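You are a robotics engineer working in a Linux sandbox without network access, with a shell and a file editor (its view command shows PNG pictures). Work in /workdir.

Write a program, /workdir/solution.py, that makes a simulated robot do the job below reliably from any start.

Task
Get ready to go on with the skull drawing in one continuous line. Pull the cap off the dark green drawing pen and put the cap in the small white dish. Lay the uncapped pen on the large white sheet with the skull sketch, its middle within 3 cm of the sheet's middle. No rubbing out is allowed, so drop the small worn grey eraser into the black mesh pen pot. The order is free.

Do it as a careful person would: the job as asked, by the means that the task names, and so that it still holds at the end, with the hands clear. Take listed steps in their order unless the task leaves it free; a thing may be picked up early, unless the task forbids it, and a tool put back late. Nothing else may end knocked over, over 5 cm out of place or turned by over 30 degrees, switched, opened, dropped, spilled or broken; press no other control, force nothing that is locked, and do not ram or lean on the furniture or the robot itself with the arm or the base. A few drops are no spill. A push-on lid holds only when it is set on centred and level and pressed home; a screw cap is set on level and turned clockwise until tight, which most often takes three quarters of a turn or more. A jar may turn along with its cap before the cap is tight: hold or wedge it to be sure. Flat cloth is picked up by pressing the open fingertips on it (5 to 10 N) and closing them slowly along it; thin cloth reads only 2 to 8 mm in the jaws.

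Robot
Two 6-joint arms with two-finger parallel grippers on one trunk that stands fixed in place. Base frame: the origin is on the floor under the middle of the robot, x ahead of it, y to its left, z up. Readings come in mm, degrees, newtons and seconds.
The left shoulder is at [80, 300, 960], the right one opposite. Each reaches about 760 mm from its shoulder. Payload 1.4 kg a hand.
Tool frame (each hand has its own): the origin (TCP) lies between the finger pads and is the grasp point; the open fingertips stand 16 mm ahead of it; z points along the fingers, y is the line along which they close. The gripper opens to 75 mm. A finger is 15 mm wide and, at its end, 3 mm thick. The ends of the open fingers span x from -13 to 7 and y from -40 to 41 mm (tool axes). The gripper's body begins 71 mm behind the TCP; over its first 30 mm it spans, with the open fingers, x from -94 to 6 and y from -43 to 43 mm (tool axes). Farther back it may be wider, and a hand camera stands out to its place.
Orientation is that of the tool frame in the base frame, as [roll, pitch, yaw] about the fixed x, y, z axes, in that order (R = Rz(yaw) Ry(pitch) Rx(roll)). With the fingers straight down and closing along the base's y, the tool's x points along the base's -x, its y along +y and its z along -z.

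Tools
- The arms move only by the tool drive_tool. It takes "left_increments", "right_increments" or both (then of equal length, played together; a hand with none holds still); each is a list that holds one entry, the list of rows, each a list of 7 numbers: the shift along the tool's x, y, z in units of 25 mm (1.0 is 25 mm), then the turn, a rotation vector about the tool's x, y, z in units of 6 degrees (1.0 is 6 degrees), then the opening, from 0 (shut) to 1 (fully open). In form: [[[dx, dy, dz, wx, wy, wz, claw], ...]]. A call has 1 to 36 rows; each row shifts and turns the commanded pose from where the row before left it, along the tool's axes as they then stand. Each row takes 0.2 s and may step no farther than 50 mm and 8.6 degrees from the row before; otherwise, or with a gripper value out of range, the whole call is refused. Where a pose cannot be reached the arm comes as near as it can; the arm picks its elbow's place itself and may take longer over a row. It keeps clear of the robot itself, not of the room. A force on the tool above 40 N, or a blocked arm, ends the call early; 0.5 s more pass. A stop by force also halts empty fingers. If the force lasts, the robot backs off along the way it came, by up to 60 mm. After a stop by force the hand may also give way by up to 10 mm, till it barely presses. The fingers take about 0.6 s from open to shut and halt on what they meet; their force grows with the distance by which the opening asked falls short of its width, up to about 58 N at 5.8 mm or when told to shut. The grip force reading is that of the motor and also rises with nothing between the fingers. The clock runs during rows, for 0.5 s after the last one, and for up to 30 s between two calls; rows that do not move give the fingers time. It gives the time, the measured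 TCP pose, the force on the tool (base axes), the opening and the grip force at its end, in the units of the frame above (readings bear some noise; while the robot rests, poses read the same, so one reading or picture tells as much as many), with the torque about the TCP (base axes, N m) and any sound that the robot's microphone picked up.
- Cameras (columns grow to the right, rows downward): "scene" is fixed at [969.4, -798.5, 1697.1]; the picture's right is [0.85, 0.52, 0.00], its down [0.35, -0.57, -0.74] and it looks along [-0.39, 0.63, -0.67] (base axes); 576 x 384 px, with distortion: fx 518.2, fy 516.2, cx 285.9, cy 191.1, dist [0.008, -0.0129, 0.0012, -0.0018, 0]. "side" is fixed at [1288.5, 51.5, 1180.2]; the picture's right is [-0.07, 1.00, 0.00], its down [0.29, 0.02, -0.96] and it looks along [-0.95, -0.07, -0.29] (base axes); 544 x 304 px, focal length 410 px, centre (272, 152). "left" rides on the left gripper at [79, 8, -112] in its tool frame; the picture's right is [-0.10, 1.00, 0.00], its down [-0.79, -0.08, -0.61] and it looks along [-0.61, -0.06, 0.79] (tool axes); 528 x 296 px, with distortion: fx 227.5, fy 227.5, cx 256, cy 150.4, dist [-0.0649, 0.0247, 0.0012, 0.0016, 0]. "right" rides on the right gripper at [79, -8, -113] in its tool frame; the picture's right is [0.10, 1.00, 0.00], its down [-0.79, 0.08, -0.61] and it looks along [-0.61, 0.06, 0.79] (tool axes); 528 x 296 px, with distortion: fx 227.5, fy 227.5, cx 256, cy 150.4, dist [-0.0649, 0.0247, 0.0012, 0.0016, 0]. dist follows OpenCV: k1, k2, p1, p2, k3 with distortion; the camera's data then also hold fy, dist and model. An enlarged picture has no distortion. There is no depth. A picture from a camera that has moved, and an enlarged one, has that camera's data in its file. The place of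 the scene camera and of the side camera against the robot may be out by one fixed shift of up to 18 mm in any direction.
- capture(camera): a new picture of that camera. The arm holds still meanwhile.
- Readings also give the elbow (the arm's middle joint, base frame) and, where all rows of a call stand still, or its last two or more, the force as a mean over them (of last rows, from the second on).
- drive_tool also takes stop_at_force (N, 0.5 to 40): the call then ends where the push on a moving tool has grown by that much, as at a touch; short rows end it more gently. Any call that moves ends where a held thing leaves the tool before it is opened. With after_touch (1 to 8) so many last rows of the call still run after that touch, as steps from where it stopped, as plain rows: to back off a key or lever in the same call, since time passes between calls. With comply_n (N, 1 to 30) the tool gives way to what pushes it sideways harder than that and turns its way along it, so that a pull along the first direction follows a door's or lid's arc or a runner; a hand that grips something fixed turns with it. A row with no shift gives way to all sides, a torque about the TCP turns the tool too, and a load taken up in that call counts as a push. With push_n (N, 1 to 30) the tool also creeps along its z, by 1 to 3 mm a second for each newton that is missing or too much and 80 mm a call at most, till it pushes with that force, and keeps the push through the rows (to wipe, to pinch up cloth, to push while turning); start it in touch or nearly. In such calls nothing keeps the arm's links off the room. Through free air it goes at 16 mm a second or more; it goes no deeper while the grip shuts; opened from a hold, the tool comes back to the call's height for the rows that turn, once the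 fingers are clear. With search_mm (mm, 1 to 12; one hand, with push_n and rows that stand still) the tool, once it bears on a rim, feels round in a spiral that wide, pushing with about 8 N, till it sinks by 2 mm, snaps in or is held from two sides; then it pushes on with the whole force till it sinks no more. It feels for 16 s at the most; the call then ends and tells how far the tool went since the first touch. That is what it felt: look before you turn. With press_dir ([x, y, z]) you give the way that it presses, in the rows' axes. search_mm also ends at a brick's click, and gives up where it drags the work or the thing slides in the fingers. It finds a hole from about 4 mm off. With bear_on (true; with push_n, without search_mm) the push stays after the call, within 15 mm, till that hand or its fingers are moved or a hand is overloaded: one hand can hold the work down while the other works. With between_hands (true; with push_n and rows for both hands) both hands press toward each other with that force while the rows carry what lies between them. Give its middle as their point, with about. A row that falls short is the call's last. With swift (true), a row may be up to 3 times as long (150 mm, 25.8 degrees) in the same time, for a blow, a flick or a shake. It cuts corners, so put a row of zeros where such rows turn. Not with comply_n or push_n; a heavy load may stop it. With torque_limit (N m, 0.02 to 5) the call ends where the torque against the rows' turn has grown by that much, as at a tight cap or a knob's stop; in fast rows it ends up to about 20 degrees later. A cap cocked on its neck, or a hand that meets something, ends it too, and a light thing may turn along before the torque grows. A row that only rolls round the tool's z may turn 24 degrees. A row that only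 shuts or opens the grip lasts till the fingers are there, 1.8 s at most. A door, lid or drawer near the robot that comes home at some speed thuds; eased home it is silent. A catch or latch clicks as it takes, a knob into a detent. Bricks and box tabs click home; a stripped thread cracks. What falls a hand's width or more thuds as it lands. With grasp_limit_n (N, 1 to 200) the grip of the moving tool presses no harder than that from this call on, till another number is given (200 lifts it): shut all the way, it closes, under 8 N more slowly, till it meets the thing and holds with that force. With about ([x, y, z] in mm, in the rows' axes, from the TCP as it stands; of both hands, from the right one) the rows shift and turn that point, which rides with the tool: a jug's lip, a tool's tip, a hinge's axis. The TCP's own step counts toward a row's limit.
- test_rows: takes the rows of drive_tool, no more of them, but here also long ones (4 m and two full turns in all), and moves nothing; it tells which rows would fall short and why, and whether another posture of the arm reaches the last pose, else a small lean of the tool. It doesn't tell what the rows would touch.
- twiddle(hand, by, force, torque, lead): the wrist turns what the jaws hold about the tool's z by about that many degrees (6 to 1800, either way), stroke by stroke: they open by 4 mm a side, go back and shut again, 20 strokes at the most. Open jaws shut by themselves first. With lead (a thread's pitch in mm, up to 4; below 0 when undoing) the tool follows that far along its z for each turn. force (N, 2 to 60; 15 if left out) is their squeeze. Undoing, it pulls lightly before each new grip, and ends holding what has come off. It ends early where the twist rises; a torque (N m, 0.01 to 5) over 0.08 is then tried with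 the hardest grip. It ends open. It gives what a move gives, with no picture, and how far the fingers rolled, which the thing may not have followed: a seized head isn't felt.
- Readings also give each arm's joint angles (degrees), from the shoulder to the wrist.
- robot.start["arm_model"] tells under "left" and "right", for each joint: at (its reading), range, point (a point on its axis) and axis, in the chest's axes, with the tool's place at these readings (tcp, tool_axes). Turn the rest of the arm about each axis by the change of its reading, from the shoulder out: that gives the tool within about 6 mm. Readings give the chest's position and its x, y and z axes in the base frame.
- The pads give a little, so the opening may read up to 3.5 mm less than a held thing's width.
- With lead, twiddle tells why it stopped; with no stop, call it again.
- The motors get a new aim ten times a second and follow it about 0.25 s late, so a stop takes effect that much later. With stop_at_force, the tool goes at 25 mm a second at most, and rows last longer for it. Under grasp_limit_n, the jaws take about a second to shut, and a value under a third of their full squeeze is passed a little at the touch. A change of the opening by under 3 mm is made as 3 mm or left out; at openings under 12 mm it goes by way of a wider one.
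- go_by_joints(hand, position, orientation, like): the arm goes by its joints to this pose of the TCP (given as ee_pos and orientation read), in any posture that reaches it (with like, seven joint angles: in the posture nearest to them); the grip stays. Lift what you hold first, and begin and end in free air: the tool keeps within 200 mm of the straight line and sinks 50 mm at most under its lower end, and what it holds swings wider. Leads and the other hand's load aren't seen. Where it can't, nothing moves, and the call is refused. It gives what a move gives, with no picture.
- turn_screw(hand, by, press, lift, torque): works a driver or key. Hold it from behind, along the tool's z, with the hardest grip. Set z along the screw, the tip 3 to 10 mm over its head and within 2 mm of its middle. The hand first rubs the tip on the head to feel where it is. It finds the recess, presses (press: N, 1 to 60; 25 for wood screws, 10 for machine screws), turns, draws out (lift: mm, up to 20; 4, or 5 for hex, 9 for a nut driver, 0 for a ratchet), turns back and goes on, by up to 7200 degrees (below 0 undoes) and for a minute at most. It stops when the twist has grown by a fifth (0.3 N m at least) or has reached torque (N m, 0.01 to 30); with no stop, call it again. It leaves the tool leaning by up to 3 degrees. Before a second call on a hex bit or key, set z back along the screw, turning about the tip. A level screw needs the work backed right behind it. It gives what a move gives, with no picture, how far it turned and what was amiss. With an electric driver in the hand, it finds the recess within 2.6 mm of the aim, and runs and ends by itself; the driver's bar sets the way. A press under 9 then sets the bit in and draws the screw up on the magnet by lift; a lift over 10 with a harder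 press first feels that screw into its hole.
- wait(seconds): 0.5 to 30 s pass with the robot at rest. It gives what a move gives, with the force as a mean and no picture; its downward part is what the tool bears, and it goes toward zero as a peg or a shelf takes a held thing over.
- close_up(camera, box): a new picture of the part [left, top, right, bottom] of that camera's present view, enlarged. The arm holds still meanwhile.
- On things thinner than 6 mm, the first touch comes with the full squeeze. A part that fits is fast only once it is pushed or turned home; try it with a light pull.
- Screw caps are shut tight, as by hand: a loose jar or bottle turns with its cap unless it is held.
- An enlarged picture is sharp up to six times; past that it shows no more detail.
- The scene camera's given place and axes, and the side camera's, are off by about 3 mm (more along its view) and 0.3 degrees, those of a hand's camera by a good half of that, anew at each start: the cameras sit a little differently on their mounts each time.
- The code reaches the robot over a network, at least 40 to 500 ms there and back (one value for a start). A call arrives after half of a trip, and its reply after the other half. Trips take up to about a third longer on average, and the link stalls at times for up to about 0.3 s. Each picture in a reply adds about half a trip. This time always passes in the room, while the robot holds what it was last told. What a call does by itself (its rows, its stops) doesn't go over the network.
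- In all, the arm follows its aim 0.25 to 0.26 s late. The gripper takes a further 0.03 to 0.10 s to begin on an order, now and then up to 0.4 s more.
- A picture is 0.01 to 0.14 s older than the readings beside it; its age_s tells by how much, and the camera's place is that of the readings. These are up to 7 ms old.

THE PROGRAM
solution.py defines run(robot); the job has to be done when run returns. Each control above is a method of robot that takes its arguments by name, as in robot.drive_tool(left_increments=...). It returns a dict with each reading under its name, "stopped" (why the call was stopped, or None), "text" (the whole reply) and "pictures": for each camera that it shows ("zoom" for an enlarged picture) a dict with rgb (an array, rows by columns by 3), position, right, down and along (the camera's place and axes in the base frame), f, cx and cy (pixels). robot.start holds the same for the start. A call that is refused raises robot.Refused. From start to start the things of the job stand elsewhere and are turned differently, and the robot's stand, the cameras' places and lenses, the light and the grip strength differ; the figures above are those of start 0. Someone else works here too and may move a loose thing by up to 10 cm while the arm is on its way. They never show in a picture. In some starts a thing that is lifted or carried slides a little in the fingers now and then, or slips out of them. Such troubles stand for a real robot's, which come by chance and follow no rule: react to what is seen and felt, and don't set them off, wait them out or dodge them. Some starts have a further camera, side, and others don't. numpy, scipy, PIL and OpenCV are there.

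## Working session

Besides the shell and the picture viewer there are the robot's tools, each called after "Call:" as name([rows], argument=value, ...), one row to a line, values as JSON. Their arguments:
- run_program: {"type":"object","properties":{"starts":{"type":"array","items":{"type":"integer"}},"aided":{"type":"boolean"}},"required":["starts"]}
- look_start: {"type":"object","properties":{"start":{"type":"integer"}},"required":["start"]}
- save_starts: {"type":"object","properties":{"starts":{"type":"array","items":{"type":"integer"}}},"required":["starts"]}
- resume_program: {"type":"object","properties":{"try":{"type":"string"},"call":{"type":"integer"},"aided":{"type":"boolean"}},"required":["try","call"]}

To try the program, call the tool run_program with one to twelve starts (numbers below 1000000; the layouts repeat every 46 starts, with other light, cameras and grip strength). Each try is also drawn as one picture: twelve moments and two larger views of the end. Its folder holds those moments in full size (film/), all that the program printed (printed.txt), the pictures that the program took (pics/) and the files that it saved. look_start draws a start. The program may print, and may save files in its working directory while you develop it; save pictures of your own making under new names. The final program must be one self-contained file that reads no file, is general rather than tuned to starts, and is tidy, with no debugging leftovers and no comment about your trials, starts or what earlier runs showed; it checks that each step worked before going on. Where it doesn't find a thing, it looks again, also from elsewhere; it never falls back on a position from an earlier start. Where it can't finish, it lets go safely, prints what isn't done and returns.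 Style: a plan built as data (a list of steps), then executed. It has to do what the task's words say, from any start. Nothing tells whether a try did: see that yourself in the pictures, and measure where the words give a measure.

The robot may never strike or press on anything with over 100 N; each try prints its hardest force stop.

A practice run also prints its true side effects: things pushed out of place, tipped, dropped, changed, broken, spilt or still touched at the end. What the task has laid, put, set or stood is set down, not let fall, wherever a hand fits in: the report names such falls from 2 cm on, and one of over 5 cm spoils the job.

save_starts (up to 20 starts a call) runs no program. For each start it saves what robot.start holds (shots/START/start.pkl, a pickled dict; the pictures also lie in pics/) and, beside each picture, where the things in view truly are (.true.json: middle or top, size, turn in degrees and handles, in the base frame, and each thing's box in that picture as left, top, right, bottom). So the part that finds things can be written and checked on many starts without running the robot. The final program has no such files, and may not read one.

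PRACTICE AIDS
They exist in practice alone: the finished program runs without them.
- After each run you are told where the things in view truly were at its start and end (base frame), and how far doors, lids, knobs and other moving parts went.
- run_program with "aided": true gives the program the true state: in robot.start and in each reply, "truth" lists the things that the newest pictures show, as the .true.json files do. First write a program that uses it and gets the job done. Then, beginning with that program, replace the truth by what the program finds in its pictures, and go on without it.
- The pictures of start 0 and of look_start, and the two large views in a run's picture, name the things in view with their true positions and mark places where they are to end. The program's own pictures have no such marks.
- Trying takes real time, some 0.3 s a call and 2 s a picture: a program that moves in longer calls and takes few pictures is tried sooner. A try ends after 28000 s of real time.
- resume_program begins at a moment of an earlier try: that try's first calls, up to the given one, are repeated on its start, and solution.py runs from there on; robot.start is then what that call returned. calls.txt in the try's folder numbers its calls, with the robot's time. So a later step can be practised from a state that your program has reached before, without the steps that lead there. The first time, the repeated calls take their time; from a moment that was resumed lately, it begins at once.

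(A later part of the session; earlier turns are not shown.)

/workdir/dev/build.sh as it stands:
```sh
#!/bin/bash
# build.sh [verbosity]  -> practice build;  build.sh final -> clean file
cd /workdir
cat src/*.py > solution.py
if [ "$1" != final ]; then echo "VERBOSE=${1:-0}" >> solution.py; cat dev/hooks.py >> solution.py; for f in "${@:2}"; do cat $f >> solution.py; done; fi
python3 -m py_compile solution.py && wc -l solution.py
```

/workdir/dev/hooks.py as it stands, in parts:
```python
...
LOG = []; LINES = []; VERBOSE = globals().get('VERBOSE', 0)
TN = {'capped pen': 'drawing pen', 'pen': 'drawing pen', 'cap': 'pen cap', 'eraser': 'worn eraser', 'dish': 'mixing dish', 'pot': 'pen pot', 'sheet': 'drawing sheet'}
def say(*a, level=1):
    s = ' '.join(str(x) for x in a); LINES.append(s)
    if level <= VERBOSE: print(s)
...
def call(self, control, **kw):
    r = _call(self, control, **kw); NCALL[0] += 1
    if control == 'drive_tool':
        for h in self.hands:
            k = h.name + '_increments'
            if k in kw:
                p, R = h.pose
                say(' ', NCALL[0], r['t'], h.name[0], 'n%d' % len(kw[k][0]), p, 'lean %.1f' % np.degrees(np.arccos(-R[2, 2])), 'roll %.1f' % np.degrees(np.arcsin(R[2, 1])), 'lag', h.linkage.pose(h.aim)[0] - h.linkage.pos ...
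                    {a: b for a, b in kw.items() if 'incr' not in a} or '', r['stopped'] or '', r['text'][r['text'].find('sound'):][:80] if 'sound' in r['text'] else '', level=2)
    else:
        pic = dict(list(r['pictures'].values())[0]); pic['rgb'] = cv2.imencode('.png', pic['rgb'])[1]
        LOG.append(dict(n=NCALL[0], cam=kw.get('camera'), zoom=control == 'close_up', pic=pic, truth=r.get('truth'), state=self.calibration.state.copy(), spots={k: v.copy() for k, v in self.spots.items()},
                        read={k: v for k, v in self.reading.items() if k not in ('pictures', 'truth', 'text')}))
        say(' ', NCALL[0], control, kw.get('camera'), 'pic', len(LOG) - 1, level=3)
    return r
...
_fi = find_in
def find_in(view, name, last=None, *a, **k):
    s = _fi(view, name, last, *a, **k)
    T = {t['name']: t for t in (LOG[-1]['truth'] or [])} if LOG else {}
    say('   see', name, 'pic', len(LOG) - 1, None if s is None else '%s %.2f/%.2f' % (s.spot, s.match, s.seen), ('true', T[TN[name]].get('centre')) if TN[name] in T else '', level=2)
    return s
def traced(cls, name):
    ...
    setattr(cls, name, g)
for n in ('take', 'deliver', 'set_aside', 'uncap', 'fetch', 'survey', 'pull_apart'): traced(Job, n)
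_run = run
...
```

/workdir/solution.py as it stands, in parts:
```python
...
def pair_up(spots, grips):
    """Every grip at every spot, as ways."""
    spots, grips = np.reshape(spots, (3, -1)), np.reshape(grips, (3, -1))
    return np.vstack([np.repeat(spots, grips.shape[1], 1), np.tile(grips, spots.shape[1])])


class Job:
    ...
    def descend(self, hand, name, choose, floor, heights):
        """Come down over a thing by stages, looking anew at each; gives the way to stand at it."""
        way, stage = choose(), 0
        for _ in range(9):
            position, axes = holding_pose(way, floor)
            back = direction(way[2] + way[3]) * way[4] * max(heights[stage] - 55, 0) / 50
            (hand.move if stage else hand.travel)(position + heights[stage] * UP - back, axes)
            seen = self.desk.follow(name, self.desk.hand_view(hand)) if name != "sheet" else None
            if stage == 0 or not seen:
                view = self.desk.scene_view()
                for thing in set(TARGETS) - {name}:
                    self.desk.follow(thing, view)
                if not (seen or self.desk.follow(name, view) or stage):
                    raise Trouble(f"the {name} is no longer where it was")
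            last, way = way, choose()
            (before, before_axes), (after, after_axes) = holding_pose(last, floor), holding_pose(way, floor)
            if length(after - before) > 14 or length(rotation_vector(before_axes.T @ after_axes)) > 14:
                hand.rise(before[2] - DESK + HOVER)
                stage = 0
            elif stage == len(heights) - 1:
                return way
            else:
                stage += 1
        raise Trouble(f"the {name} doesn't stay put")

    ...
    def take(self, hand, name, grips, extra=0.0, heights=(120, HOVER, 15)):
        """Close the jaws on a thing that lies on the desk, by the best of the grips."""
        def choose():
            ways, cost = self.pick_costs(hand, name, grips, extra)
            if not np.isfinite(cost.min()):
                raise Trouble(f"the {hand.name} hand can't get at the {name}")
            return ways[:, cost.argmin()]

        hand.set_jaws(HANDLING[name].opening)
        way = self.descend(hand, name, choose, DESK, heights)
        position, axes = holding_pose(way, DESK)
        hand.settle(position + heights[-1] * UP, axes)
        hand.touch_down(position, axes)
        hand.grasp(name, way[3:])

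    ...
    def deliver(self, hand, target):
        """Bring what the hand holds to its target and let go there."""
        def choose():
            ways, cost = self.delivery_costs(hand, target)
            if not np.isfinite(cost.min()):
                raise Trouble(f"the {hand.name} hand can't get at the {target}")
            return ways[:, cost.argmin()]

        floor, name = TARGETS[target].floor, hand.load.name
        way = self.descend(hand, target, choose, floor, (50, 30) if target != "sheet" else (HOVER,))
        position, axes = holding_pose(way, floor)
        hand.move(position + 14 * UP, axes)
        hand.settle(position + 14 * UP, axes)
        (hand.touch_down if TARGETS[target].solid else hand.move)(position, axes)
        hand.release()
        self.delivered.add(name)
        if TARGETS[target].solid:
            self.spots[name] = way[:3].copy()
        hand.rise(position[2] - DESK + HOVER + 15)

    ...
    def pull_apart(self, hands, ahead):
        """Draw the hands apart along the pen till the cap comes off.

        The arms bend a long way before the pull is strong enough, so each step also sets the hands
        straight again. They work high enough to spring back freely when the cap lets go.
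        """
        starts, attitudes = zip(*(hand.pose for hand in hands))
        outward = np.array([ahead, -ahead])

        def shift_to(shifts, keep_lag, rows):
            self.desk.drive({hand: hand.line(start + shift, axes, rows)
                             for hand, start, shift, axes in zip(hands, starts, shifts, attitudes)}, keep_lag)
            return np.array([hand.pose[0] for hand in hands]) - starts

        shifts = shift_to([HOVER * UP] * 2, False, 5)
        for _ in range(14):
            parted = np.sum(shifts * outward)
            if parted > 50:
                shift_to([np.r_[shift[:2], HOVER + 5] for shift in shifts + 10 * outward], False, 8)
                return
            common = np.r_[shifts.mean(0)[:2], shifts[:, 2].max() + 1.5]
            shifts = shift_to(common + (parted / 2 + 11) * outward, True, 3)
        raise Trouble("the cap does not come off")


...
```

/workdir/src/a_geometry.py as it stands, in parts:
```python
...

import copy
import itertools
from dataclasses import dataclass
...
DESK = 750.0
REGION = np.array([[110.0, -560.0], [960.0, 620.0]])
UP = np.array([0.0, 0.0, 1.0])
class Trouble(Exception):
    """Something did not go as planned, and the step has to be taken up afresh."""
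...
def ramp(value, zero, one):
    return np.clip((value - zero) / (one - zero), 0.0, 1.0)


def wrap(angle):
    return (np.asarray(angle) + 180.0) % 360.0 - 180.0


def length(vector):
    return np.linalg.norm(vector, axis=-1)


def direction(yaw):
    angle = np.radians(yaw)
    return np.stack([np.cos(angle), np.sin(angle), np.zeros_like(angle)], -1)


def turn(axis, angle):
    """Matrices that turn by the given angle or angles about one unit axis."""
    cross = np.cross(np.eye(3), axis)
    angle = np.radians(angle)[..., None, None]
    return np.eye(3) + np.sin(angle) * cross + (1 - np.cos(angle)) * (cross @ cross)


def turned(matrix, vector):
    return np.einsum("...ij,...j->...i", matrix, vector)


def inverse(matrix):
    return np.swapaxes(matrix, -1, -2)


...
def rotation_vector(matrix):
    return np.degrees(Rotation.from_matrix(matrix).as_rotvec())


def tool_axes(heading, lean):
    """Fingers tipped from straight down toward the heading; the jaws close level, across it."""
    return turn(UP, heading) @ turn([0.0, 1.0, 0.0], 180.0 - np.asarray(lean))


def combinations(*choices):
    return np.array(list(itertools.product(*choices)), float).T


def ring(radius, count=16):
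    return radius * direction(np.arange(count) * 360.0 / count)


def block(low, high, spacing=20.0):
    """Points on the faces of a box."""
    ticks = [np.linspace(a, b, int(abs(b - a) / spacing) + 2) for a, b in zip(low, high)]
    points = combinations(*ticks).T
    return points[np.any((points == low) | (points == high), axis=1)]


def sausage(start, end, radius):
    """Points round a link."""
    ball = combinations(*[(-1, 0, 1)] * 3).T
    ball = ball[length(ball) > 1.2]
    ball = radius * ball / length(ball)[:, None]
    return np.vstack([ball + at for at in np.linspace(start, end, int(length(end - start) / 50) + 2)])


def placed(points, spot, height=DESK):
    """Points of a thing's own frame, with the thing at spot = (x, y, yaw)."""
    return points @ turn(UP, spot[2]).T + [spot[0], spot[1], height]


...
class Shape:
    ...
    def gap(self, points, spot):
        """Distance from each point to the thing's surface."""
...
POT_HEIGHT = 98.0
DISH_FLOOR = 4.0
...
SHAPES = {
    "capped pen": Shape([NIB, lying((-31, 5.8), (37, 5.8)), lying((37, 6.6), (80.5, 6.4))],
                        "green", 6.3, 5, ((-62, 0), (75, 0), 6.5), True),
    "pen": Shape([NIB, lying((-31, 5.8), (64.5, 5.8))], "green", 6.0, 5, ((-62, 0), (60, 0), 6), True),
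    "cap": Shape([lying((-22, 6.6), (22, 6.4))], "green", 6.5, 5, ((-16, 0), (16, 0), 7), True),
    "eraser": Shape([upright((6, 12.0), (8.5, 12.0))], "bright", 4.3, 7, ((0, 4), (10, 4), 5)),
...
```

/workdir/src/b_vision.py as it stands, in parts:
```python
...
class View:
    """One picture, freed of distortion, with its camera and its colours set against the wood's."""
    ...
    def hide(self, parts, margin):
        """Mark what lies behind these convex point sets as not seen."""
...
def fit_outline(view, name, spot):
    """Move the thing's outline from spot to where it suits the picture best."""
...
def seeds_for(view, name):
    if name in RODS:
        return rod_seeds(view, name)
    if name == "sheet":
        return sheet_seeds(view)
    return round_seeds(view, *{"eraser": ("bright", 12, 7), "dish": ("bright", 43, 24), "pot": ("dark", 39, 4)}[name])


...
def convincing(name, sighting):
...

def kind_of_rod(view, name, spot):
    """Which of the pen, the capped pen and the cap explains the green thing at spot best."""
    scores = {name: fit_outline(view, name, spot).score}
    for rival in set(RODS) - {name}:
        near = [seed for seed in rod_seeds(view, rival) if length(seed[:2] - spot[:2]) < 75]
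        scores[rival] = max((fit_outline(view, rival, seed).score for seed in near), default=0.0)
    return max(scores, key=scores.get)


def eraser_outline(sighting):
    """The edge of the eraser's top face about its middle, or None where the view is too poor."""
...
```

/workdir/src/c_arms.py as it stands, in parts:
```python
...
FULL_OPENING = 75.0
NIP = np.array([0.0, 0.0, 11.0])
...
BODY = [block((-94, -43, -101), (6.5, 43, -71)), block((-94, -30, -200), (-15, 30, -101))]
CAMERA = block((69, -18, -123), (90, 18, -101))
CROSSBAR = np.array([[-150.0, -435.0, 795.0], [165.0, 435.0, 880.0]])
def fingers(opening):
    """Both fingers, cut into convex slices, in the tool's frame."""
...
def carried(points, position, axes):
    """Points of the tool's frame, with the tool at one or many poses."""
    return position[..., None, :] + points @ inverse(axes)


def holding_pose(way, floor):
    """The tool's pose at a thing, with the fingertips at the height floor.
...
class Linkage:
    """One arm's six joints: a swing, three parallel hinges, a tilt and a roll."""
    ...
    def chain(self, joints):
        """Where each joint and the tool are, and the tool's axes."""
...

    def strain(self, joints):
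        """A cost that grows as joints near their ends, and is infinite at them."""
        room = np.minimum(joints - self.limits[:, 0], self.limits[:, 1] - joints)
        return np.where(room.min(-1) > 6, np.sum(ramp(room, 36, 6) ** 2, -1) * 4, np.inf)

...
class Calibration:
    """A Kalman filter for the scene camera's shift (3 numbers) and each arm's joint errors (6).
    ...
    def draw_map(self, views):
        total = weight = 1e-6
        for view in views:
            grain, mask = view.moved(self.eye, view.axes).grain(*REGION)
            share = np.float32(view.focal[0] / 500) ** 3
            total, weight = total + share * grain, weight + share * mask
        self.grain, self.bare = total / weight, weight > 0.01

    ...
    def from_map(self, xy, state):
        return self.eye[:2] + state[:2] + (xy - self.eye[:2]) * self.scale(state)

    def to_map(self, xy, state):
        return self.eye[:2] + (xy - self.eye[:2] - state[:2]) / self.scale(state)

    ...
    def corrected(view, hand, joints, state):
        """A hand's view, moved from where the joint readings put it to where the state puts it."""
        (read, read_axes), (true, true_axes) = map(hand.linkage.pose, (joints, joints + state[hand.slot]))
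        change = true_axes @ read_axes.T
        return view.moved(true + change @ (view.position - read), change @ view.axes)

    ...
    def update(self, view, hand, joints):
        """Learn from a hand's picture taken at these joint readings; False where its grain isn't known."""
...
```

View /workdir/runs/009_start0/film.png

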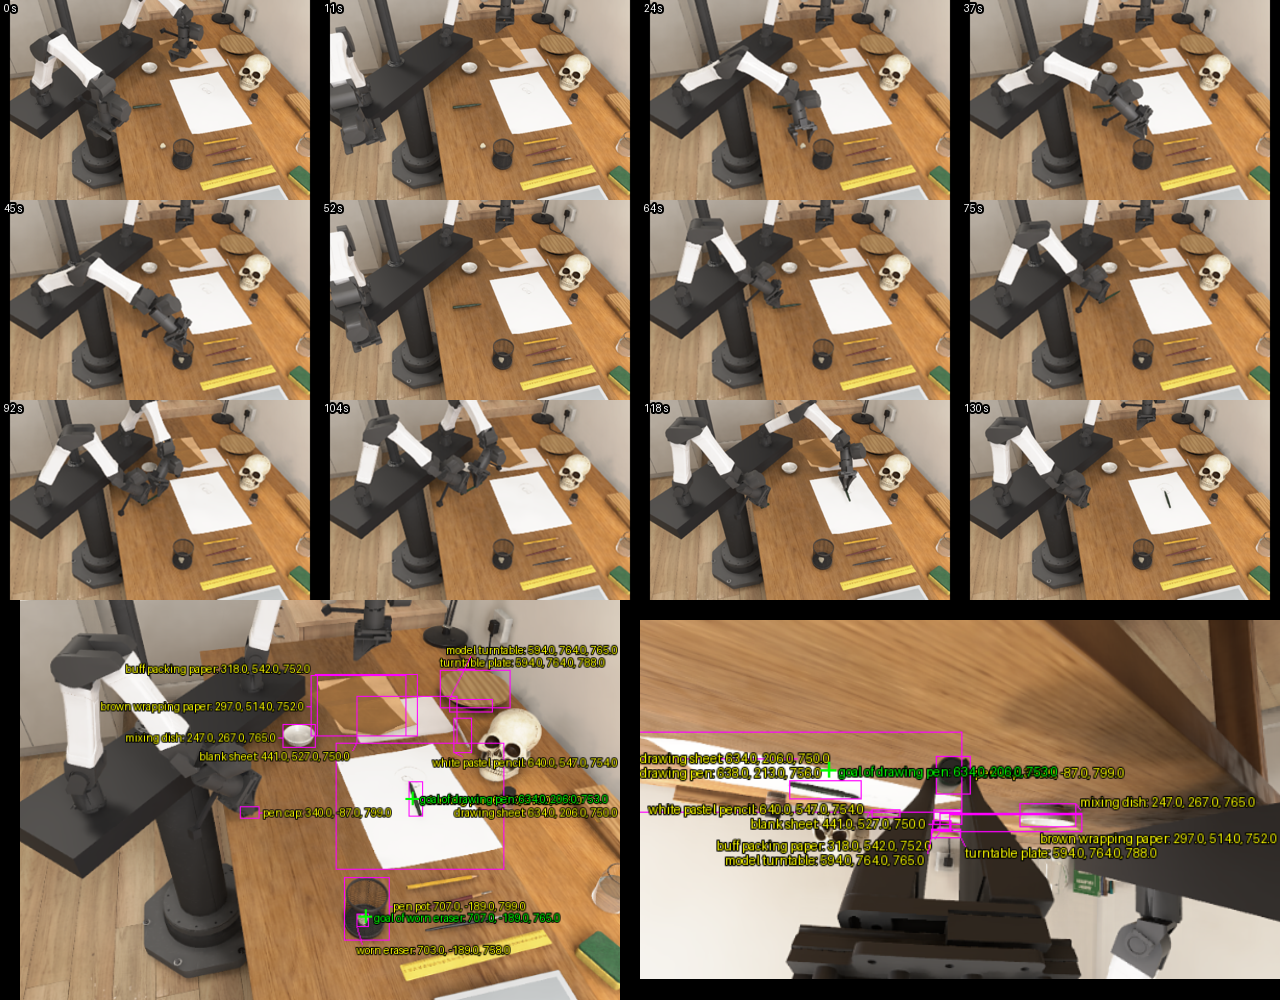

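```bash
cd /workdir; cat > src/d_hands.py <<'E'


# ---------------------------------------------------------------------------- moving a hand

HOVER = 40.0
RELEASE = 12.0
LIFT_OFF = ((0, 6), (0, 20), (0, HOVER))


@dataclass
class Load:
    name: str
    grip: np.ndarray      # facing, lean, along
    width: float          # what the jaws read when they took it

    @property
    def points(self):
        position, axes = holding_pose(np.r_[0.0, 0.0, 0.0, self.grip], 0.0)
        return (SHAPES[self.name].points[::2] - position) @ axes


class Hand:
    """One arm. Poses and joint angles are the true ones, as far as the calibration knows them."""

    def __init__(self, desk, name, slot):
        self.desk, self.name, self.slot = desk, name, slot
        self.linkage = Linkage(desk.reading["arm_model"][name], desk.reading["chest position"])
        self.side = np.sign(self.linkage.points[0][1])
        self.rest = np.array([300.0, 480.0 * self.side, DESK + 200])
        self.opening = FULL_OPENING
        self.aim = self.read_joints
        self.load = None

    @property
    def other(self):
        return next(hand for hand in self.desk.hands if hand is not self)

    @property
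    def width(self):
        return self.desk.reading[f"{self.name}_gripper_width"]

    @property
    def read_joints(self):
        position, orientation = (self.desk.reading[f"{self.name}_{key}"] for key in ("ee_pos", "orientation"))
        axes = Rotation.from_euler("xyz", orientation, degrees=True).as_matrix()
        return self.linkage.joints(np.array(position), axes)

    @property
    def joints(self):
        return self.read_joints + self.desk.calibration.state[self.slot]

    @property
    def pose(self):
        return self.linkage.pose(self.joints)

    @property
    def lag(self):
        """From where the TCP is to where it is told to be."""
        return self.linkage.pose(self.aim)[0] - self.linkage.pose(self.read_joints)[0]

    @property
    def parked(self):
        return length(self.pose[0] - self.rest) < 50

    def parts(self):
        """The hand and its arm as convex point sets in the base frame."""
        places, axes = self.linkage.chain(self.joints)
        links = [sausage(start, end, 45) for start, end in zip(places[1:5], places[2:6])]
        return [carried(part, places[-1], axes) for part in [*fingers(self.width), *BODY, CAMERA]] + links

    def room(self, position, axes, opening, ignore, load=None):
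        """At each pose, the hand's distance from the things and the robot, and its height over the desk."""
        shape = [np.unique(np.vstack(fingers(opening)), axis=0), *BODY, CAMERA] + ([load.points] if load else [])
        points = carried(np.vstack(shape), position, axes)
        gaps = [length(points - np.clip(points, *CROSSBAR))]
        gaps += [SHAPES[name].gap(points, spot) for name, spot in self.desk.spots.items()
                 if SHAPES[name].wall and name not in ignore]
        if self.other.name not in ignore:
            gaps.append(cKDTree(np.vstack(self.other.parts())).query(points, distance_upper_bound=60)[0])
        return np.min(gaps, (0, -1)), points[..., 2].min(-1) - DESK

    def strain(self, ways, floor):
        """The joints' cost of each way of standing at a thing, and of hovering over it."""
        position, axes = holding_pose(ways, floor)
        return sum(self.linkage.strain(self.linkage.joints(position + rise * UP, axes)) for rise in (0, HOVER))

    def detour(self, ways, floor):
        """A small cost for the distance that the joints have to go."""
        return length(self.linkage.joints(*holding_pose(ways, floor)) - self.joints) / 80

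    def rate(self, ways, floor, opening, ignore, extra, load=None, sweep=LIFT_OFF):
        """The cost of each way. For the likeliest, the room counts at each (back, up) of the sweep."""
        rough = self.strain(ways, floor) + extra
        best = np.argsort(rough)[:min(300, np.isfinite(rough).sum())]
        cost = np.full(len(rough), np.inf)
        if len(best):
            position, axes = holding_pose(ways[:, best], floor)
            ahead = direction(ways[2, best] + ways[3, best])
            room = np.min([self.room(position - back * ahead + up * UP, axes, opening, ignore, load)[0]
                           for back, up in sweep], 0)
            cost[best] = np.where(room > 2, rough[best] + 12 * ramp(room, 22, 2) ** 2, np.inf)
        return cost

    def rows(self, path, keep_lag):
        """Rows for a path of joint angles. The lag of the arm behind its aim is kept, or else let go."""
        lag = np.linspace(1, float(keep_lag), len(path) + 1)[:, None] * (self.aim - self.read_joints)
        aims = np.vstack([self.joints, path]) - self.desk.calibration.state[self.slot] + lag
        self.aim = aims[-1]
        position, axes = self.linkage.pose(aims)
        shifts = turned(inverse(axes[:-1]), np.diff(position, axis=0)) / 25
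        turns = rotation_vector(inverse(axes[:-1]) @ axes[1:]) / 6
        return np.c_[shifts, turns, np.full(len(shifts), self.opening / FULL_OPENING)].tolist()

    def line(self, position, axes, count):
        return np.linspace(self.joints, self.linkage.joints(position, axes), count + 1)[1:]

    def move(self, position, axes, keep_lag=True):
        path = self.linkage.between(self.joints, self.linkage.joints(position, axes), 12)
        self.desk.drive({self: path}, keep_lag)

    def settle(self, position, axes):
        """Make up for the friction that leaves the soft arm beside its aim; it may stay above it."""
        for _ in range(3):
            at, at_axes = self.pose
            if length((position - at)[:2]) < 2.5 and length(rotation_vector(at_axes.T @ axes)) < 1.5:
                return
            self.move(np.r_[position[:2], min(position[2], at[2])], axes)

    def rise(self, height):
        """Go straight up till the TCP is about this high over the desk."""
        position, axes = self.pose
        if position[2] < DESK + height - 8:
            self.move(np.r_[position[:2], DESK + height + 5], axes, keep_lag=False)

    def travel(self, position, axes):
        """Go to a pose by the lowest route that keeps clear of everything."""
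        ends, routes = [self.pose, (position, axes)], []
        for level in (0, 75, 110, 145, 180, 220):
            raised = [(np.r_[at[:2], max(at[2], DESK + level)], at_axes) for at, at_axes in ends]
            stops = [self.joints] + [self.linkage.within_limits(*pose) for pose in (*raised, ends[1])]
            path = np.vstack([stops[0]] + [self.linkage.between(start, end, 20 if self.load else 35)
                                           for start, end in zip(stops, stops[1:]) if length(end - start) > 0.1])
            routes.append((self.shortfall(path), path))
            if routes[-1][0] <= 0:
                break
        shortfall, path = min(routes, key=lambda route: route[0])
        if not np.isfinite(shortfall):
            raise Trouble(f"the {self.name} hand has no clear route")
        if len(path) > 1:
            self.desk.drive({self: path[1:]}, keep_lag=False)

    def shortfall(self, path):
        """By how much a path comes too close to anything; less room will do near ends that have little."""
        position, axes = self.linkage.pose(path)
        gone = np.r_[0, np.cumsum(length(np.diff(position[:, :2], axis=0)))]
        ignore = [self.load.name] if self.load else []
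        worst = 0.0
        for room, wanted in zip(self.room(position, axes, self.width, ignore, self.load), (30, 24)):
            if room.min() < min(6, room[0] - 3, room[-1] - 3):
                return np.inf
            needed = np.minimum(room[0] + gone / 6, room[-1] + (gone[-1] - gone) / 6) - 4
            worst = max(worst, np.max(np.minimum(needed, wanted) - room))
        return worst

    def sink(self, position, axes, touch=True):
        """Go the last bit straight down, in short steps, till the hand no longer follows."""
        self.settle(position + 14 * UP, axes)
        self.move(position - 2 * UP, axes)
        stalls = 0
        while touch:
            at, at_axes = self.pose
            self.move(at - 5 * UP, at_axes)
            stalled = at[2] - self.pose[0][2] < 1.8
            if stalled and at[2] < position[2] + 6:
                return
            stalls += stalled
            if stalls > 3 or self.pose[0][2] < position[2] - 12:
                raise Trouble(f"the {self.name} hand finds no surface where it should touch one")

    def set_jaws(self, opening, rows=1, **options):
        self.opening = min(opening, FULL_OPENING)
        widths = np.linspace(np.clip(self.width, 0, FULL_OPENING), self.opening, rows + 1)[1:]
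        steps = [[0.0] * 6 + [float(width / FULL_OPENING)] for width in widths]
        self.desk.call("drive_tool", **{f"{self.name}_increments": [steps]}, **options)

    def release(self):
        """Take the press off, then open slowly and no wider than need be."""
        self.load = None
        if self.lag[2] < -6:
            self.move(self.pose[0] - (self.lag[2] + 2) * UP, self.pose[1])
        self.set_jaws(self.width + RELEASE, rows=4)

    def park(self):
        """Stand off to the side, out of the scene camera's way; a hand with a load stays where it is."""
        if not (self.load or self.parked):
            self.rise(HOVER + 20)
            self.travel(self.rest, tool_axes(30 * self.side, 0))


# ---------------------------------------------------------------------------- looking

LOOKOUTS = ((330, 260, 0), (330, 60, -20), (450, 120, -20), (450, 300, 10), (260, 260, -70))


class Desk:
    """The robot at its desk: its readings, its pictures, and where it has seen the things."""

    def __init__(self, robot):
        self.robot = robot
        self.reading = dict(robot.start)
        self.camera = View(robot.start["pictures"]["scene"])
        self.calibration = Calibration(self.camera.position)
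        self.hands = [Hand(self, "left", slice(3, 9)), Hand(self, "right", slice(9, 15))]
        self.spots = {}

    def call(self, control, **arguments):
        try:
            reply = getattr(self.robot, control)(**arguments)
        except self.robot.Refused as refusal:
            raise Trouble(f"{control} was refused: {refusal}") from refusal
        self.reading.update(reply)
        return reply

    def drive(self, paths, keep_lag):
        """Play paths of joint angles, one for each hand that moves, and see that the loads are kept."""
        rows = {f"{hand.name}_increments": hand.rows(path, keep_lag) for hand, path in paths.items()}
        try:
            for first in range(0, max(map(len, rows.values())), 36):
                reply = self.call("drive_tool", **{key: [value[first:first + 36]] for key, value in rows.items()})
                lost = [hand for hand in self.hands if hand.load and hand.width < 0.6 * hand.load.width]
                for hand in lost:
                    hand.load = None
                if set(lost) & set(paths):
                    raise Trouble("it slipped out of the fingers")
                if reply["stopped"]:
                    raise Trouble(f"a move was stopped: {reply['stopped']}")
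        except Trouble:
            for hand in paths:
                hand.aim = hand.read_joints
            raise

    def scene_view(self, points=None):
        """A picture from the scene camera, enlarged to these points if any are given."""
        shift = self.calibration.state[:3]
        if points is None:
            view = View(self.call("capture", camera="scene")["pictures"]["scene"])
        else:
            pixels = self.camera.pixels(points - shift)[0]
            size = np.array(self.camera.size, float)
            half = size / 2 * np.clip(np.max(np.ptp(pixels, axis=0) / size), 1 / 6, 1)
            middle = np.clip((pixels.min(0) + pixels.max(0)) / 2, half, size - half)
            box = np.r_[middle - half, middle + half].tolist()
            view = View(self.call("close_up", camera="scene", box=box)["pictures"]["zoom"])
        view.position += shift
        for hand in self.hands:
            view.hide(hand.parts(), 8)
        return view

    def close_view(self, name, spot):
        points = placed(SHAPES[name].points, spot)
        return self.scene_view(np.vstack([points + offset for offset in ring(55, 4)]))

    def tiles(self):
        """Four enlarged pictures that cover the desk."""
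        middles = REGION.mean(0) + combinations((-165, 130), (-210, 190)).T
        return [self.scene_view(block([*middle - 170, DESK], [*middle + 170, DESK], 500)) for middle in middles]

    def hand_view(self, hand):
        """A picture from a hand, which also brings the calibration up to date."""
        picture = self.call("capture", camera=hand.name)["pictures"][hand.name]
        return self.learn_from(View(picture), hand, hand.read_joints)

    def learn_from(self, view, hand, joints):
        calibration, before = self.calibration, self.calibration.state
        view.hide([carried(part, *hand.linkage.pose(joints)) for part in fingers(hand.width) + BODY], 2)
        calibration.corrected(view, hand, joints, before).hide(hand.other.parts(), 6)
        if calibration.update(view, hand, joints):
            for spot in self.spots.values():
                spot[:2] = calibration.from_map(calibration.to_map(spot[:2], before), calibration.state)
        return calibration.corrected(view, hand, joints, calibration.state)

    def search_views(self):
        """Ever more thorough looks at the desk."""
        yield self.scene_view()
        for hand in self.hands:
            hand.park()
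        yield self.scene_view()
        yield from self.tiles()
        for hand in self.hands:
            if not (hand.load or hand.other.load):
                for x, y, heading in LOOKOUTS:
                    hand.travel(np.array([x, y * hand.side, DESK + 170]), tool_axes(heading * hand.side, 0))
                    yield self.hand_view(hand)
                hand.park()

    def find(self, name, views=()):
        """Look for a thing in the views given, then in more and more, and note where it is."""
        for view in itertools.chain(views, self.search_views()):
            sighting = find_in(view, name, self.spots.get(name))
            if sighting and name != "sheet":
                sighting = find_in(self.close_view(name, sighting.spot), name, sighting.spot) or sighting
            if sighting:
                self.spots[name] = sighting.spot
                return sighting
        self.spots.pop(name, None)
        raise Trouble(f"the {name} is nowhere to be seen")

    def follow(self, name, view):
        """Note where a thing is, if the view shows it at or near its last place."""
        sighting = find_in(view, name, self.spots[name], near=True)
        if sighting:
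            self.spots[name] = sighting.spot
        return sighting
E
cat > src/e_job.py <<'E'


# ---------------------------------------------------------------------------- picking up and setting down

@dataclass
class Handling:
    widths: tuple         # what the jaws may read on it
    opening: float        # how wide they come down on it
    squeeze: float        # N
    facings: tuple        # headings of the hand against the thing's yaw


@dataclass
class Target:
    floor: float          # height of the fingertips as they let go
    heights: tuple        # how far over that the hand stops to look
    tilts: tuple          # by how much its lean may differ from that at the grasp
    solid: bool = True    # whether it sinks till it touches


HANDLING = {
    "eraser": Handling((14, 34), 52, 25, tuple(range(0, 360, 10))),
    "capped pen": Handling((7, 19), 38, 50, (0, 180)),
    "pen": Handling((7, 15), 38, 40, (0, 180)),
    "cap": Handling((7, 19), 38, 30, (0, 180)),
}
TARGETS = {
    "pot": Target(DESK + POT_HEIGHT - 12, (50, 30), tuple(range(-40, 81, 10)), solid=False),
    "dish": Target(DESK + DISH_FLOOR, (50, 32), (-16, -8, 0, 8, 16)),
    "sheet": Target(DESK + 1, (HOVER,), (0,)),
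}
LEANS = np.arange(-16.0, 45.0, 6.0)
CAP_MIDDLE = 59.0
CAP_GRIPS = combinations([180], [36, 42], [CAP_MIDDLE + 6])
BARREL_GRIPS = combinations([0], [37], [-18])
RECOIL = LIFT_OFF + ((55, HOVER + 5), (110, HOVER + 5))


def pair_up(spots, grips):
    """Every grip at every spot, as ways."""
    spots, grips = np.reshape(spots, (3, -1)), np.reshape(grips, (3, -1))
    return np.vstack([np.repeat(spots, grips.shape[1], 1), np.tile(grips, spots.shape[1])])


def cheapest(ways, cost):
    if not np.isfinite(cost.min(initial=np.inf)):
        raise Trouble("the hand can't get there")
    return ways[:, cost.argmin()]


class Job:
    """What the steps of the plan do, and how they are checked."""

    def __init__(self, robot):
        self.desk = Desk(robot)
        self.hands, self.spots = self.desk.hands, self.desk.spots
        self.first_views = [(View(robot.start["pictures"][hand.name]), hand, hand.read_joints) for hand in self.hands]
        self.free = None              # for each point of the map, how far bare desk reaches round it
        self.eraser_edge = None
        self.capped = True            # None where only a look can tell
        self.delivered = set()

    def holder(self, name):
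        return next((hand for hand in self.hands if hand.load and hand.load.name == name), None)

    def descend(self, hand, name, costs, floor, heights):
        """Come down over a thing by stages, looking anew at each; gives the way to stand at it."""
        way, stage = cheapest(*costs()), 0
        for _ in range(9):
            position, axes = holding_pose(way, floor)
            back = direction(way[2] + way[3]) * way[4] * max(heights[stage] - 55, 0) / 50
            (hand.move if stage else hand.travel)(position + heights[stage] * UP - back, axes)
            seen = name != "sheet" and self.desk.follow(name, self.desk.hand_view(hand))
            if stage == 0 or not seen:
                view = self.desk.scene_view()
                for thing in TARGETS.keys() & self.spots.keys() - {name}:
                    self.desk.follow(thing, view)
                if not (seen or self.desk.follow(name, view) or stage):
                    raise Trouble(f"the {name} is no longer where it was")
            way = cheapest(*costs())
            new_position, new_axes = holding_pose(way, floor)
            if length(new_position - position) > 14 or length(rotation_vector(axes.T @ new_axes)) > 14:
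                hand.rise(position[2] - DESK + HOVER)
                stage = 0
            elif stage == len(heights) - 1:
                return way
            else:
                stage += 1
        raise Trouble(f"the {name} doesn't stay put")

    def pick_costs(self, hand, name, grips, extra):
        ways = pair_up(self.spots[name], grips)
        if name == "eraser" and self.eraser_edge is not None:
            widths = np.ptp(self.eraser_edge @ direction(ways[2] + ways[3] + 90)[:, :2].T, axis=0)
            extra = extra + 1.5 * (widths - widths.min())
        return ways, hand.rate(ways, DESK, HANDLING[name].opening, [name], extra + hand.detour(ways, DESK))

    def take(self, hand, name, grips, extra=0.0, heights=(120, HOVER, 15)):
        """Close the jaws on a thing that lies on the desk, by the best of the grips."""
        handling = HANDLING[name]
        hand.set_jaws(handling.opening)
        way = self.descend(hand, name, lambda: self.pick_costs(hand, name, grips, extra), DESK, heights)
        hand.sink(*holding_pose(way, DESK))
        hand.set_jaws(0.0, grasp_limit_n=handling.squeeze)
        if not handling.widths[0] < hand.width < handling.widths[1]:
            raise Trouble(f"the jaws read {hand.width:.0f} mm, which is not the {name}")
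        hand.load = Load(name, way[3:].copy(), hand.width)

    def lift(self, hand):
        del self.spots[hand.load.name]
        hand.rise(HOVER + 14)

    def fetch(self, name, onward):
        """Pick a thing up by its middle; onward(hand, lean) is the cost of what is to follow."""
        sighting = self.desk.find(name)
        if name == "eraser":
            self.eraser_edge = eraser_outline(sighting)
        grips, offers = combinations(HANDLING[name].facings, LEANS, [0]), []
        for hand in self.hands:
            if not hand.load:
                later = [min(onward(hand, lean), 40) + abs(lean - 8) / 25 for lean in LEANS]
                extra = np.interp(grips[1], LEANS, later)
                offers.append((self.pick_costs(hand, name, grips, extra)[1].min(), hand, extra))
        if not offers:
            raise Trouble("no hand is free")
        _, hand, extra = min(offers, key=lambda offer: offer[0])
        hand.other.park()
        self.take(hand, name, grips, extra)
        self.lift(hand)
        return hand

    def ways_to(self, target, grip):
        facing, lean, along = grip
        leans = [lean + tilt for tilt in TARGETS[target].tilts if -25 < lean + tilt < 85]
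        return combinations(*self.spots[target][:2, None], range(0, 360, 10), [facing], leans, [along])

    def delivery_costs(self, hand, target):
        place, load = TARGETS[target], hand.load
        ways = self.ways_to(target, load.grip)
        extra = hand.detour(ways, place.floor) + np.abs(ways[4] - load.grip[1]) / (4 if place.solid else 40)
        return ways, hand.rate(ways, place.floor, load.width + RELEASE, [load.name], extra)

    def deliver(self, hand, target):
        """Bring what the hand holds to its target and let go there."""
        place, name = TARGETS[target], hand.load.name
        way = self.descend(hand, target, lambda: self.delivery_costs(hand, target), place.floor, place.heights)
        position, axes = holding_pose(way, place.floor)
        hand.move(position + 14 * UP, axes)
        hand.sink(position, axes, place.solid)
        hand.release()
        self.delivered.add(name)
        if place.solid:
            self.spots[name] = way[:3].copy()
        hand.rise(position[2] - DESK + HOVER + 15)

    def set_aside(self, hand, taker=None, grips=None, sweep=LIFT_OFF):
        """Set the load on bare desk, still held, and so that taker can get at it by one of the grips."""
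        load, calibration = hand.load, self.desk.calibration
        spots = combinations(range(280, 601, 20), range(-260, 261, 20), range(0, 360, 15))
        outline = SHAPES[load.name].points[::5] @ inverse(turn(UP, spots[2]))
        cells = np.int32(calibration.to_map(spots[:2].T[:, None] + outline[..., :2], calibration.state) - REGION[0])
        free = self.free[cells[..., 1], cells[..., 0]].min(-1)
        spots, free = spots[:, free > 4], free[free > 4]
        ways, ignore = pair_up(spots, load.grip), [load.name] + ([taker.name, hand.name] if taker else [])
        extra, later = 8 * ramp(free, 35, 0) ** 2 + hand.detour(ways, DESK), 0.0
        if taker:
            later = np.minimum(taker.strain(pair_up(spots, grips), DESK), 1e3).reshape(-1, grips.shape[1]).min(1)
        cost = hand.rate(ways, DESK, load.width + RELEASE, ignore, extra + later, load, sweep)
        if taker:
            cost = taker.rate(pair_up(spots, grips), DESK, HANDLING[load.name].opening, ignore,
                              np.repeat(cost - later, grips.shape[1]), None, sweep).reshape(-1, grips.shape[1]).min(1)
        way = cheapest(ways, cost)
        position, axes = holding_pose(way, DESK)
        hand.travel(position + HOVER * UP, axes)
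        self.desk.hand_view(hand)
        hand.move(position + 14 * UP, axes)
        hand.sink(position, axes)
        self.spots[load.name] = way[:3].copy()

    def pull_apart(self, cap_hand, pen_hand, ahead):
        """Draw the hands apart along the pen till the cap comes off.

        The arms bend a long way before the pull is strong enough, so each step also sets the hands
        straight again. They work high enough to spring back freely when the cap lets go.
        """
        hands, outward = (cap_hand, pen_hand), np.array([ahead, -ahead])
        starts, attitudes = zip(*(hand.pose for hand in hands))

        def shift_to(shifts, keep_lag, rows):
            self.desk.drive({hand: hand.line(start + shift, axes, rows)
                             for hand, start, shift, axes in zip(hands, starts, shifts, attitudes)}, keep_lag)
            return np.array([hand.pose[0] for hand in hands]) - starts

        shifts = shift_to([HOVER * UP] * 2, False, 5)
        for _ in range(15):
            parted = np.sum(shifts * outward)
            if parted > 55:
                shift_to(outward * [[20], [70]] + (HOVER + 3) * UP, False, 8)
                return
            level = HOVER + 3 - min(hand.lag[2] for hand in hands)
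            shifts = shift_to(np.r_[shifts.mean(0)[:2], level] + (parted / 2 + 11) * outward, True, 3)
        raise Trouble("the cap does not come off")

    # ------------------------------------------------------------------------ what the steps do

    def survey(self):
        """Map the grain of the desk, find the things, and note where the desk is bare."""
        for hand in self.hands:
            hand.park()
        views = [self.desk.scene_view(), *self.desk.tiles()]
        calibration = self.desk.calibration
        calibration.draw_map(views)
        for name in ("sheet", "dish", "pot", "eraser", "capped pen"):
            with contextlib.suppress(Trouble):
                self.desk.find(name, views)
        if len(self.spots) < 3:
            raise Trouble("most of the things are not to be seen")
        bare, outlines = np.uint8(calibration.bare), []
        for name, spot in self.spots.items():
            points = calibration.to_map(placed(SHAPES[name].points, spot)[:, :2], calibration.state)
            outlines.append(cv2.convexHull(np.int32(points - REGION[0])))
            if name in HANDLING:
                cv2.polylines(bare, outlines[-1:], True, 1, 40)
        between = cv2.fillConvexPoly(np.zeros_like(bare), cv2.convexHull(np.vstack(outlines)), 1)
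        bare = cv2.morphologyEx(bare, cv2.MORPH_CLOSE, np.ones((5, 5)))
        self.free = cv2.distanceTransform(bare & between, cv2.DIST_L2, 3)
        for view, hand, joints in self.first_views:
            self.desk.learn_from(view, hand, joints)

    def bring(self, name, target):
        """Take a thing to its target, by way of a second grasp where the first doesn't reach there."""
        def onward(hand, lean):
            return hand.strain(self.ways_to(target, (0, lean, 0)), TARGETS[target].floor).min()

        if target not in self.spots:
            self.desk.find(target)
        hand = self.holder(name) or self.fetch(name, onward)
        hand.other.park()
        if not np.isfinite(self.delivery_costs(hand, target)[1].min()):
            taker, lean = min(itertools.product(self.hands, LEANS), key=lambda choice: onward(*choice))
            self.set_aside(hand, taker, combinations((0, 180), [lean], [0]))
            hand.release()
            hand.park()
            hand = self.fetch(name, onward)
        self.deliver(hand, target)
        hand.park()

    def uncap(self):
        """One hand lays the pen across the robot's front by its cap, the other takes the barrel, both pull."""
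        name = "capped pen"
        if "sheet" not in self.spots:
            self.desk.find("sheet")
        pen_hand = min(self.hands, key=lambda hand: length(hand.rest[:2] - self.spots["sheet"][:2]))
        cap_hand = pen_hand.other
        pen_hand.park()
        self.desk.find(name)
        steep = np.abs(CAP_GRIPS[1] - 42) / 4
        if not np.isfinite(self.pick_costs(cap_hand, name, CAP_GRIPS, steep)[1].min()):
            hand = self.fetch(name, lambda *_: 0.0)
            self.set_aside(hand, cap_hand, CAP_GRIPS)
            hand.release()
            hand.park()
        self.take(cap_hand, name, CAP_GRIPS, steep)
        self.lift(cap_hand)
        self.set_aside(cap_hand, pen_hand, BARREL_GRIPS, RECOIL)
        self.take(pen_hand, name, BARREL_GRIPS, heights=(90, HOVER, 15))
        self.capped, spot = None, self.spots.pop(name)
        ahead = direction(spot[2])
        for hand in self.hands:
            hand.load.grip[2] = (carried(NIP[None], *hand.pose)[0] - spot) @ ahead
        self.pull_apart(cap_hand, pen_hand, ahead)
        pen_hand.load.name, cap_hand.load.name = "pen", "cap"
        cap_hand.load.grip[2] -= CAP_MIDDLE
        self.capped = False

    def let_go(self, names):
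        """Set down those of the things named that are held, and bring the free hands to rest."""
        holders = [hand for hand in self.hands if hand.load and hand.load.name in names]
        if len(holders) == 2 and holders[0].load.name == holders[1].load.name:
            with contextlib.suppress(Trouble):
                self.desk.drive({hand: hand.line(np.r_[hand.pose[0][:2], DESK + 12], hand.pose[1], 12)
                                 for hand in holders}, False)
            for hand in holders:
                hand.load = None
        for hand in sorted(self.hands, key=lambda hand: bool(hand.load)):
            with contextlib.suppress(Trouble):
                if hand.load and hand in holders:
                    if hand.load.name not in self.spots:
                        self.set_aside(hand)
                    hand.release()
                elif not hand.load and hand.opening == 0:
                    hand.release()
                hand.park()

    # ------------------------------------------------------------------------ how the steps are checked

    def surveyed(self):
        return self.free is not None

    def eraser_in_pot(self):
        if self.holder("eraser") or "eraser" in self.spots:
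            return False
        if shows_eraser(self.desk.find("pot")):
            return True
        return "eraser" in self.delivered and not find_in(self.desk.scene_view(), "eraser")

    def uncapped(self):
        if self.capped is None:
            self.spots.pop("capped pen", None)
            sighting = self.desk.find("pen")
            self.capped = kind_of_rod(sighting.view, "pen", sighting.spot) == "capped pen"
            if self.capped:
                del self.spots["pen"]
        return not self.capped

    def pen_on_sheet(self):
        if self.holder("pen"):
            return False
        sheet = self.desk.find("sheet")
        return length(self.desk.find("pen", [sheet.view]).spot[:2] - sheet.spot[:2]) < 20

    def cap_in_dish(self):
        if self.holder("cap"):
            return False
        dish = self.desk.find("dish")
        return shows_cap(dish)

    def hands_clear(self):
        return all(hand.parked and not hand.load for hand in self.hands)


# ---------------------------------------------------------------------------- the plan

@dataclass(eq=False)
class Step:
    task: str
    do: Callable
    check: Callable
    after: tuple = ()     # steps that must be done first
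    handles: tuple = ()   # things that are set down again if the step goes wrong


SURVEY = Step("find the things on the desk", Job.survey, Job.surveyed)
UNCAP = Step("pull the cap off the pen", Job.uncap, Job.uncapped, (SURVEY,), ("capped pen",))
PLAN = [
    SURVEY,
    Step("drop the eraser into the pot", lambda job: job.bring("eraser", "pot"), Job.eraser_in_pot,
         (SURVEY,), ("eraser",)),
    UNCAP,
    Step("lay the pen on the middle of the sheet", lambda job: job.bring("pen", "sheet"), Job.pen_on_sheet,
         (UNCAP,), ("pen",)),
    Step("put the cap in the dish", lambda job: job.bring("cap", "dish"), Job.cap_in_dish,
         (UNCAP,), ("cap",)),
    Step("take the hands clear", lambda job: job.let_go(HANDLING), Job.hands_clear),
]
ROUNDS = 6


def run(robot):
    """Go through the plan till a whole round finds nothing left to do; the last round only checks."""
    job = Job(robot)
    for rounds_left in range(ROUNDS, -1, -1):
        undone, acted = {}, False
        for step in PLAN:
            if any(earlier in undone for earlier in step.after):
                undone[step] = "an earlier step is not done"
                continue
            try:
                if step.check(job):
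                    continue
                if rounds_left:
                    acted = True
                    step.do(job)
                if not (rounds_left and step.check(job)):
                    raise Trouble("it does not look done")
            except Trouble as trouble:
                undone[step] = trouble
                job.let_go(step.handles)
        if not (undone or acted):
            print("The job is done.")
            return
    for step, reason in undone.items():
        print(f"Not done: {step.task} ({reason}).")
E
python3 - <<'E'
p='/workdir/src/a_geometry.py'; s=open(p).read()
s=s.replace("import copy\n","import contextlib\nimport copy\n"); open(p,'w').write(s)
p='/workdir/src/c_arms.py'; s=open(p).read()
s=s.replace('''    def strain(self, joints):''','''    def within_limits(self, position, axes):
        return np.clip(self.joints(position, axes), self.limits[:, 0] + 4, self.limits[:, 1] - 4)

    def strain(self, joints):'''); open(p,'w').write(s)
p='/workdir/src/b_vision.py'; s=open(p).read()
a=s.index('def find_in('); b=s.index('def kind_of_rod')
s=s[:a]+'''def find_in(view, name, last=None, near=False):
    """The best sighting of a thing in one picture, or None; with near, only one close to its last spot."""
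    sightings = [] if last is None else [fit_outline(view, name, last)]
    if not (sightings and sightings[0].match > 0.75 and convincing(name, sightings[0])):
        seeds = seeds_for(view, name)
        if near:
            seeds = [seed for seed in seeds if length(seed[:2] - last[:2]) < 140
                     and not (name.endswith("pen") and abs(wrap(seed[2] - last[2])) > 90)]
        sightings += [fit_outline(view, name, seed) for seed in seeds]
    return max((s for s in sightings if convincing(name, s)), key=lambda s: s.score, default=None)


'''+s[b:]+'''

def shows_eraser(pot):
    return False


def shows_cap(dish):
    cap = find_in(dish.view, "cap")
    return bool(cap) and length(cap.spot[:2] - dish.spot[:2]) < 30
'''
open(p,'w').write(s)
p='/workdir/dev/hooks.py'; s=open(p).read()
s=s.replace("for n in ('take', 'deliver', 'set_aside', 'uncap', 'fetch', 'survey', 'pull_apart'): traced(Job, n)",
"""for n in ('take', 'deliver', 'set_aside', 'fetch', 'pull_apart', 'let_go'): traced(Job, n)
traced(Desk, 'find'); traced(Hand, 'park')
def wrap_step(st):
    do, check = st.do, st.check
    def d(job):
        say('== STEP', st.task, level=1)
        try: return do(job)
        except Trouble as e:
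            if not hasattr(e, 'told'): e.told = 1; say('!! call', NCALL[0], st.task, e, level=0)
            raise
    def c(job):
        r = check(job); say('== check', st.task, r, level=1); return r
    st.do, st.check = d, c
for st in PLAN: wrap_step(st)""")
open(p,'w').write(s)
E
cat > dev/tr.sh <<'E'
#!/bin/bash
# tr.sh RUNPREFIX [from-pattern] [to-pattern]
d=$(ls -d /workdir/runs/$1* | tail -1)
grep -v -E "capture|close_up|^park|^find" $d/trace.txt | sed -n "/${2:-.}/,/${3:-NEVERMATCH}/p" | sed -e "s/('true', /T/; s/ \+/ /g; s/\[ /[/g" | cut -c1-${W:-140}
E
chmod +x dev/tr.sh; dev/build.sh 0
```

```text
1438 solution.py
```

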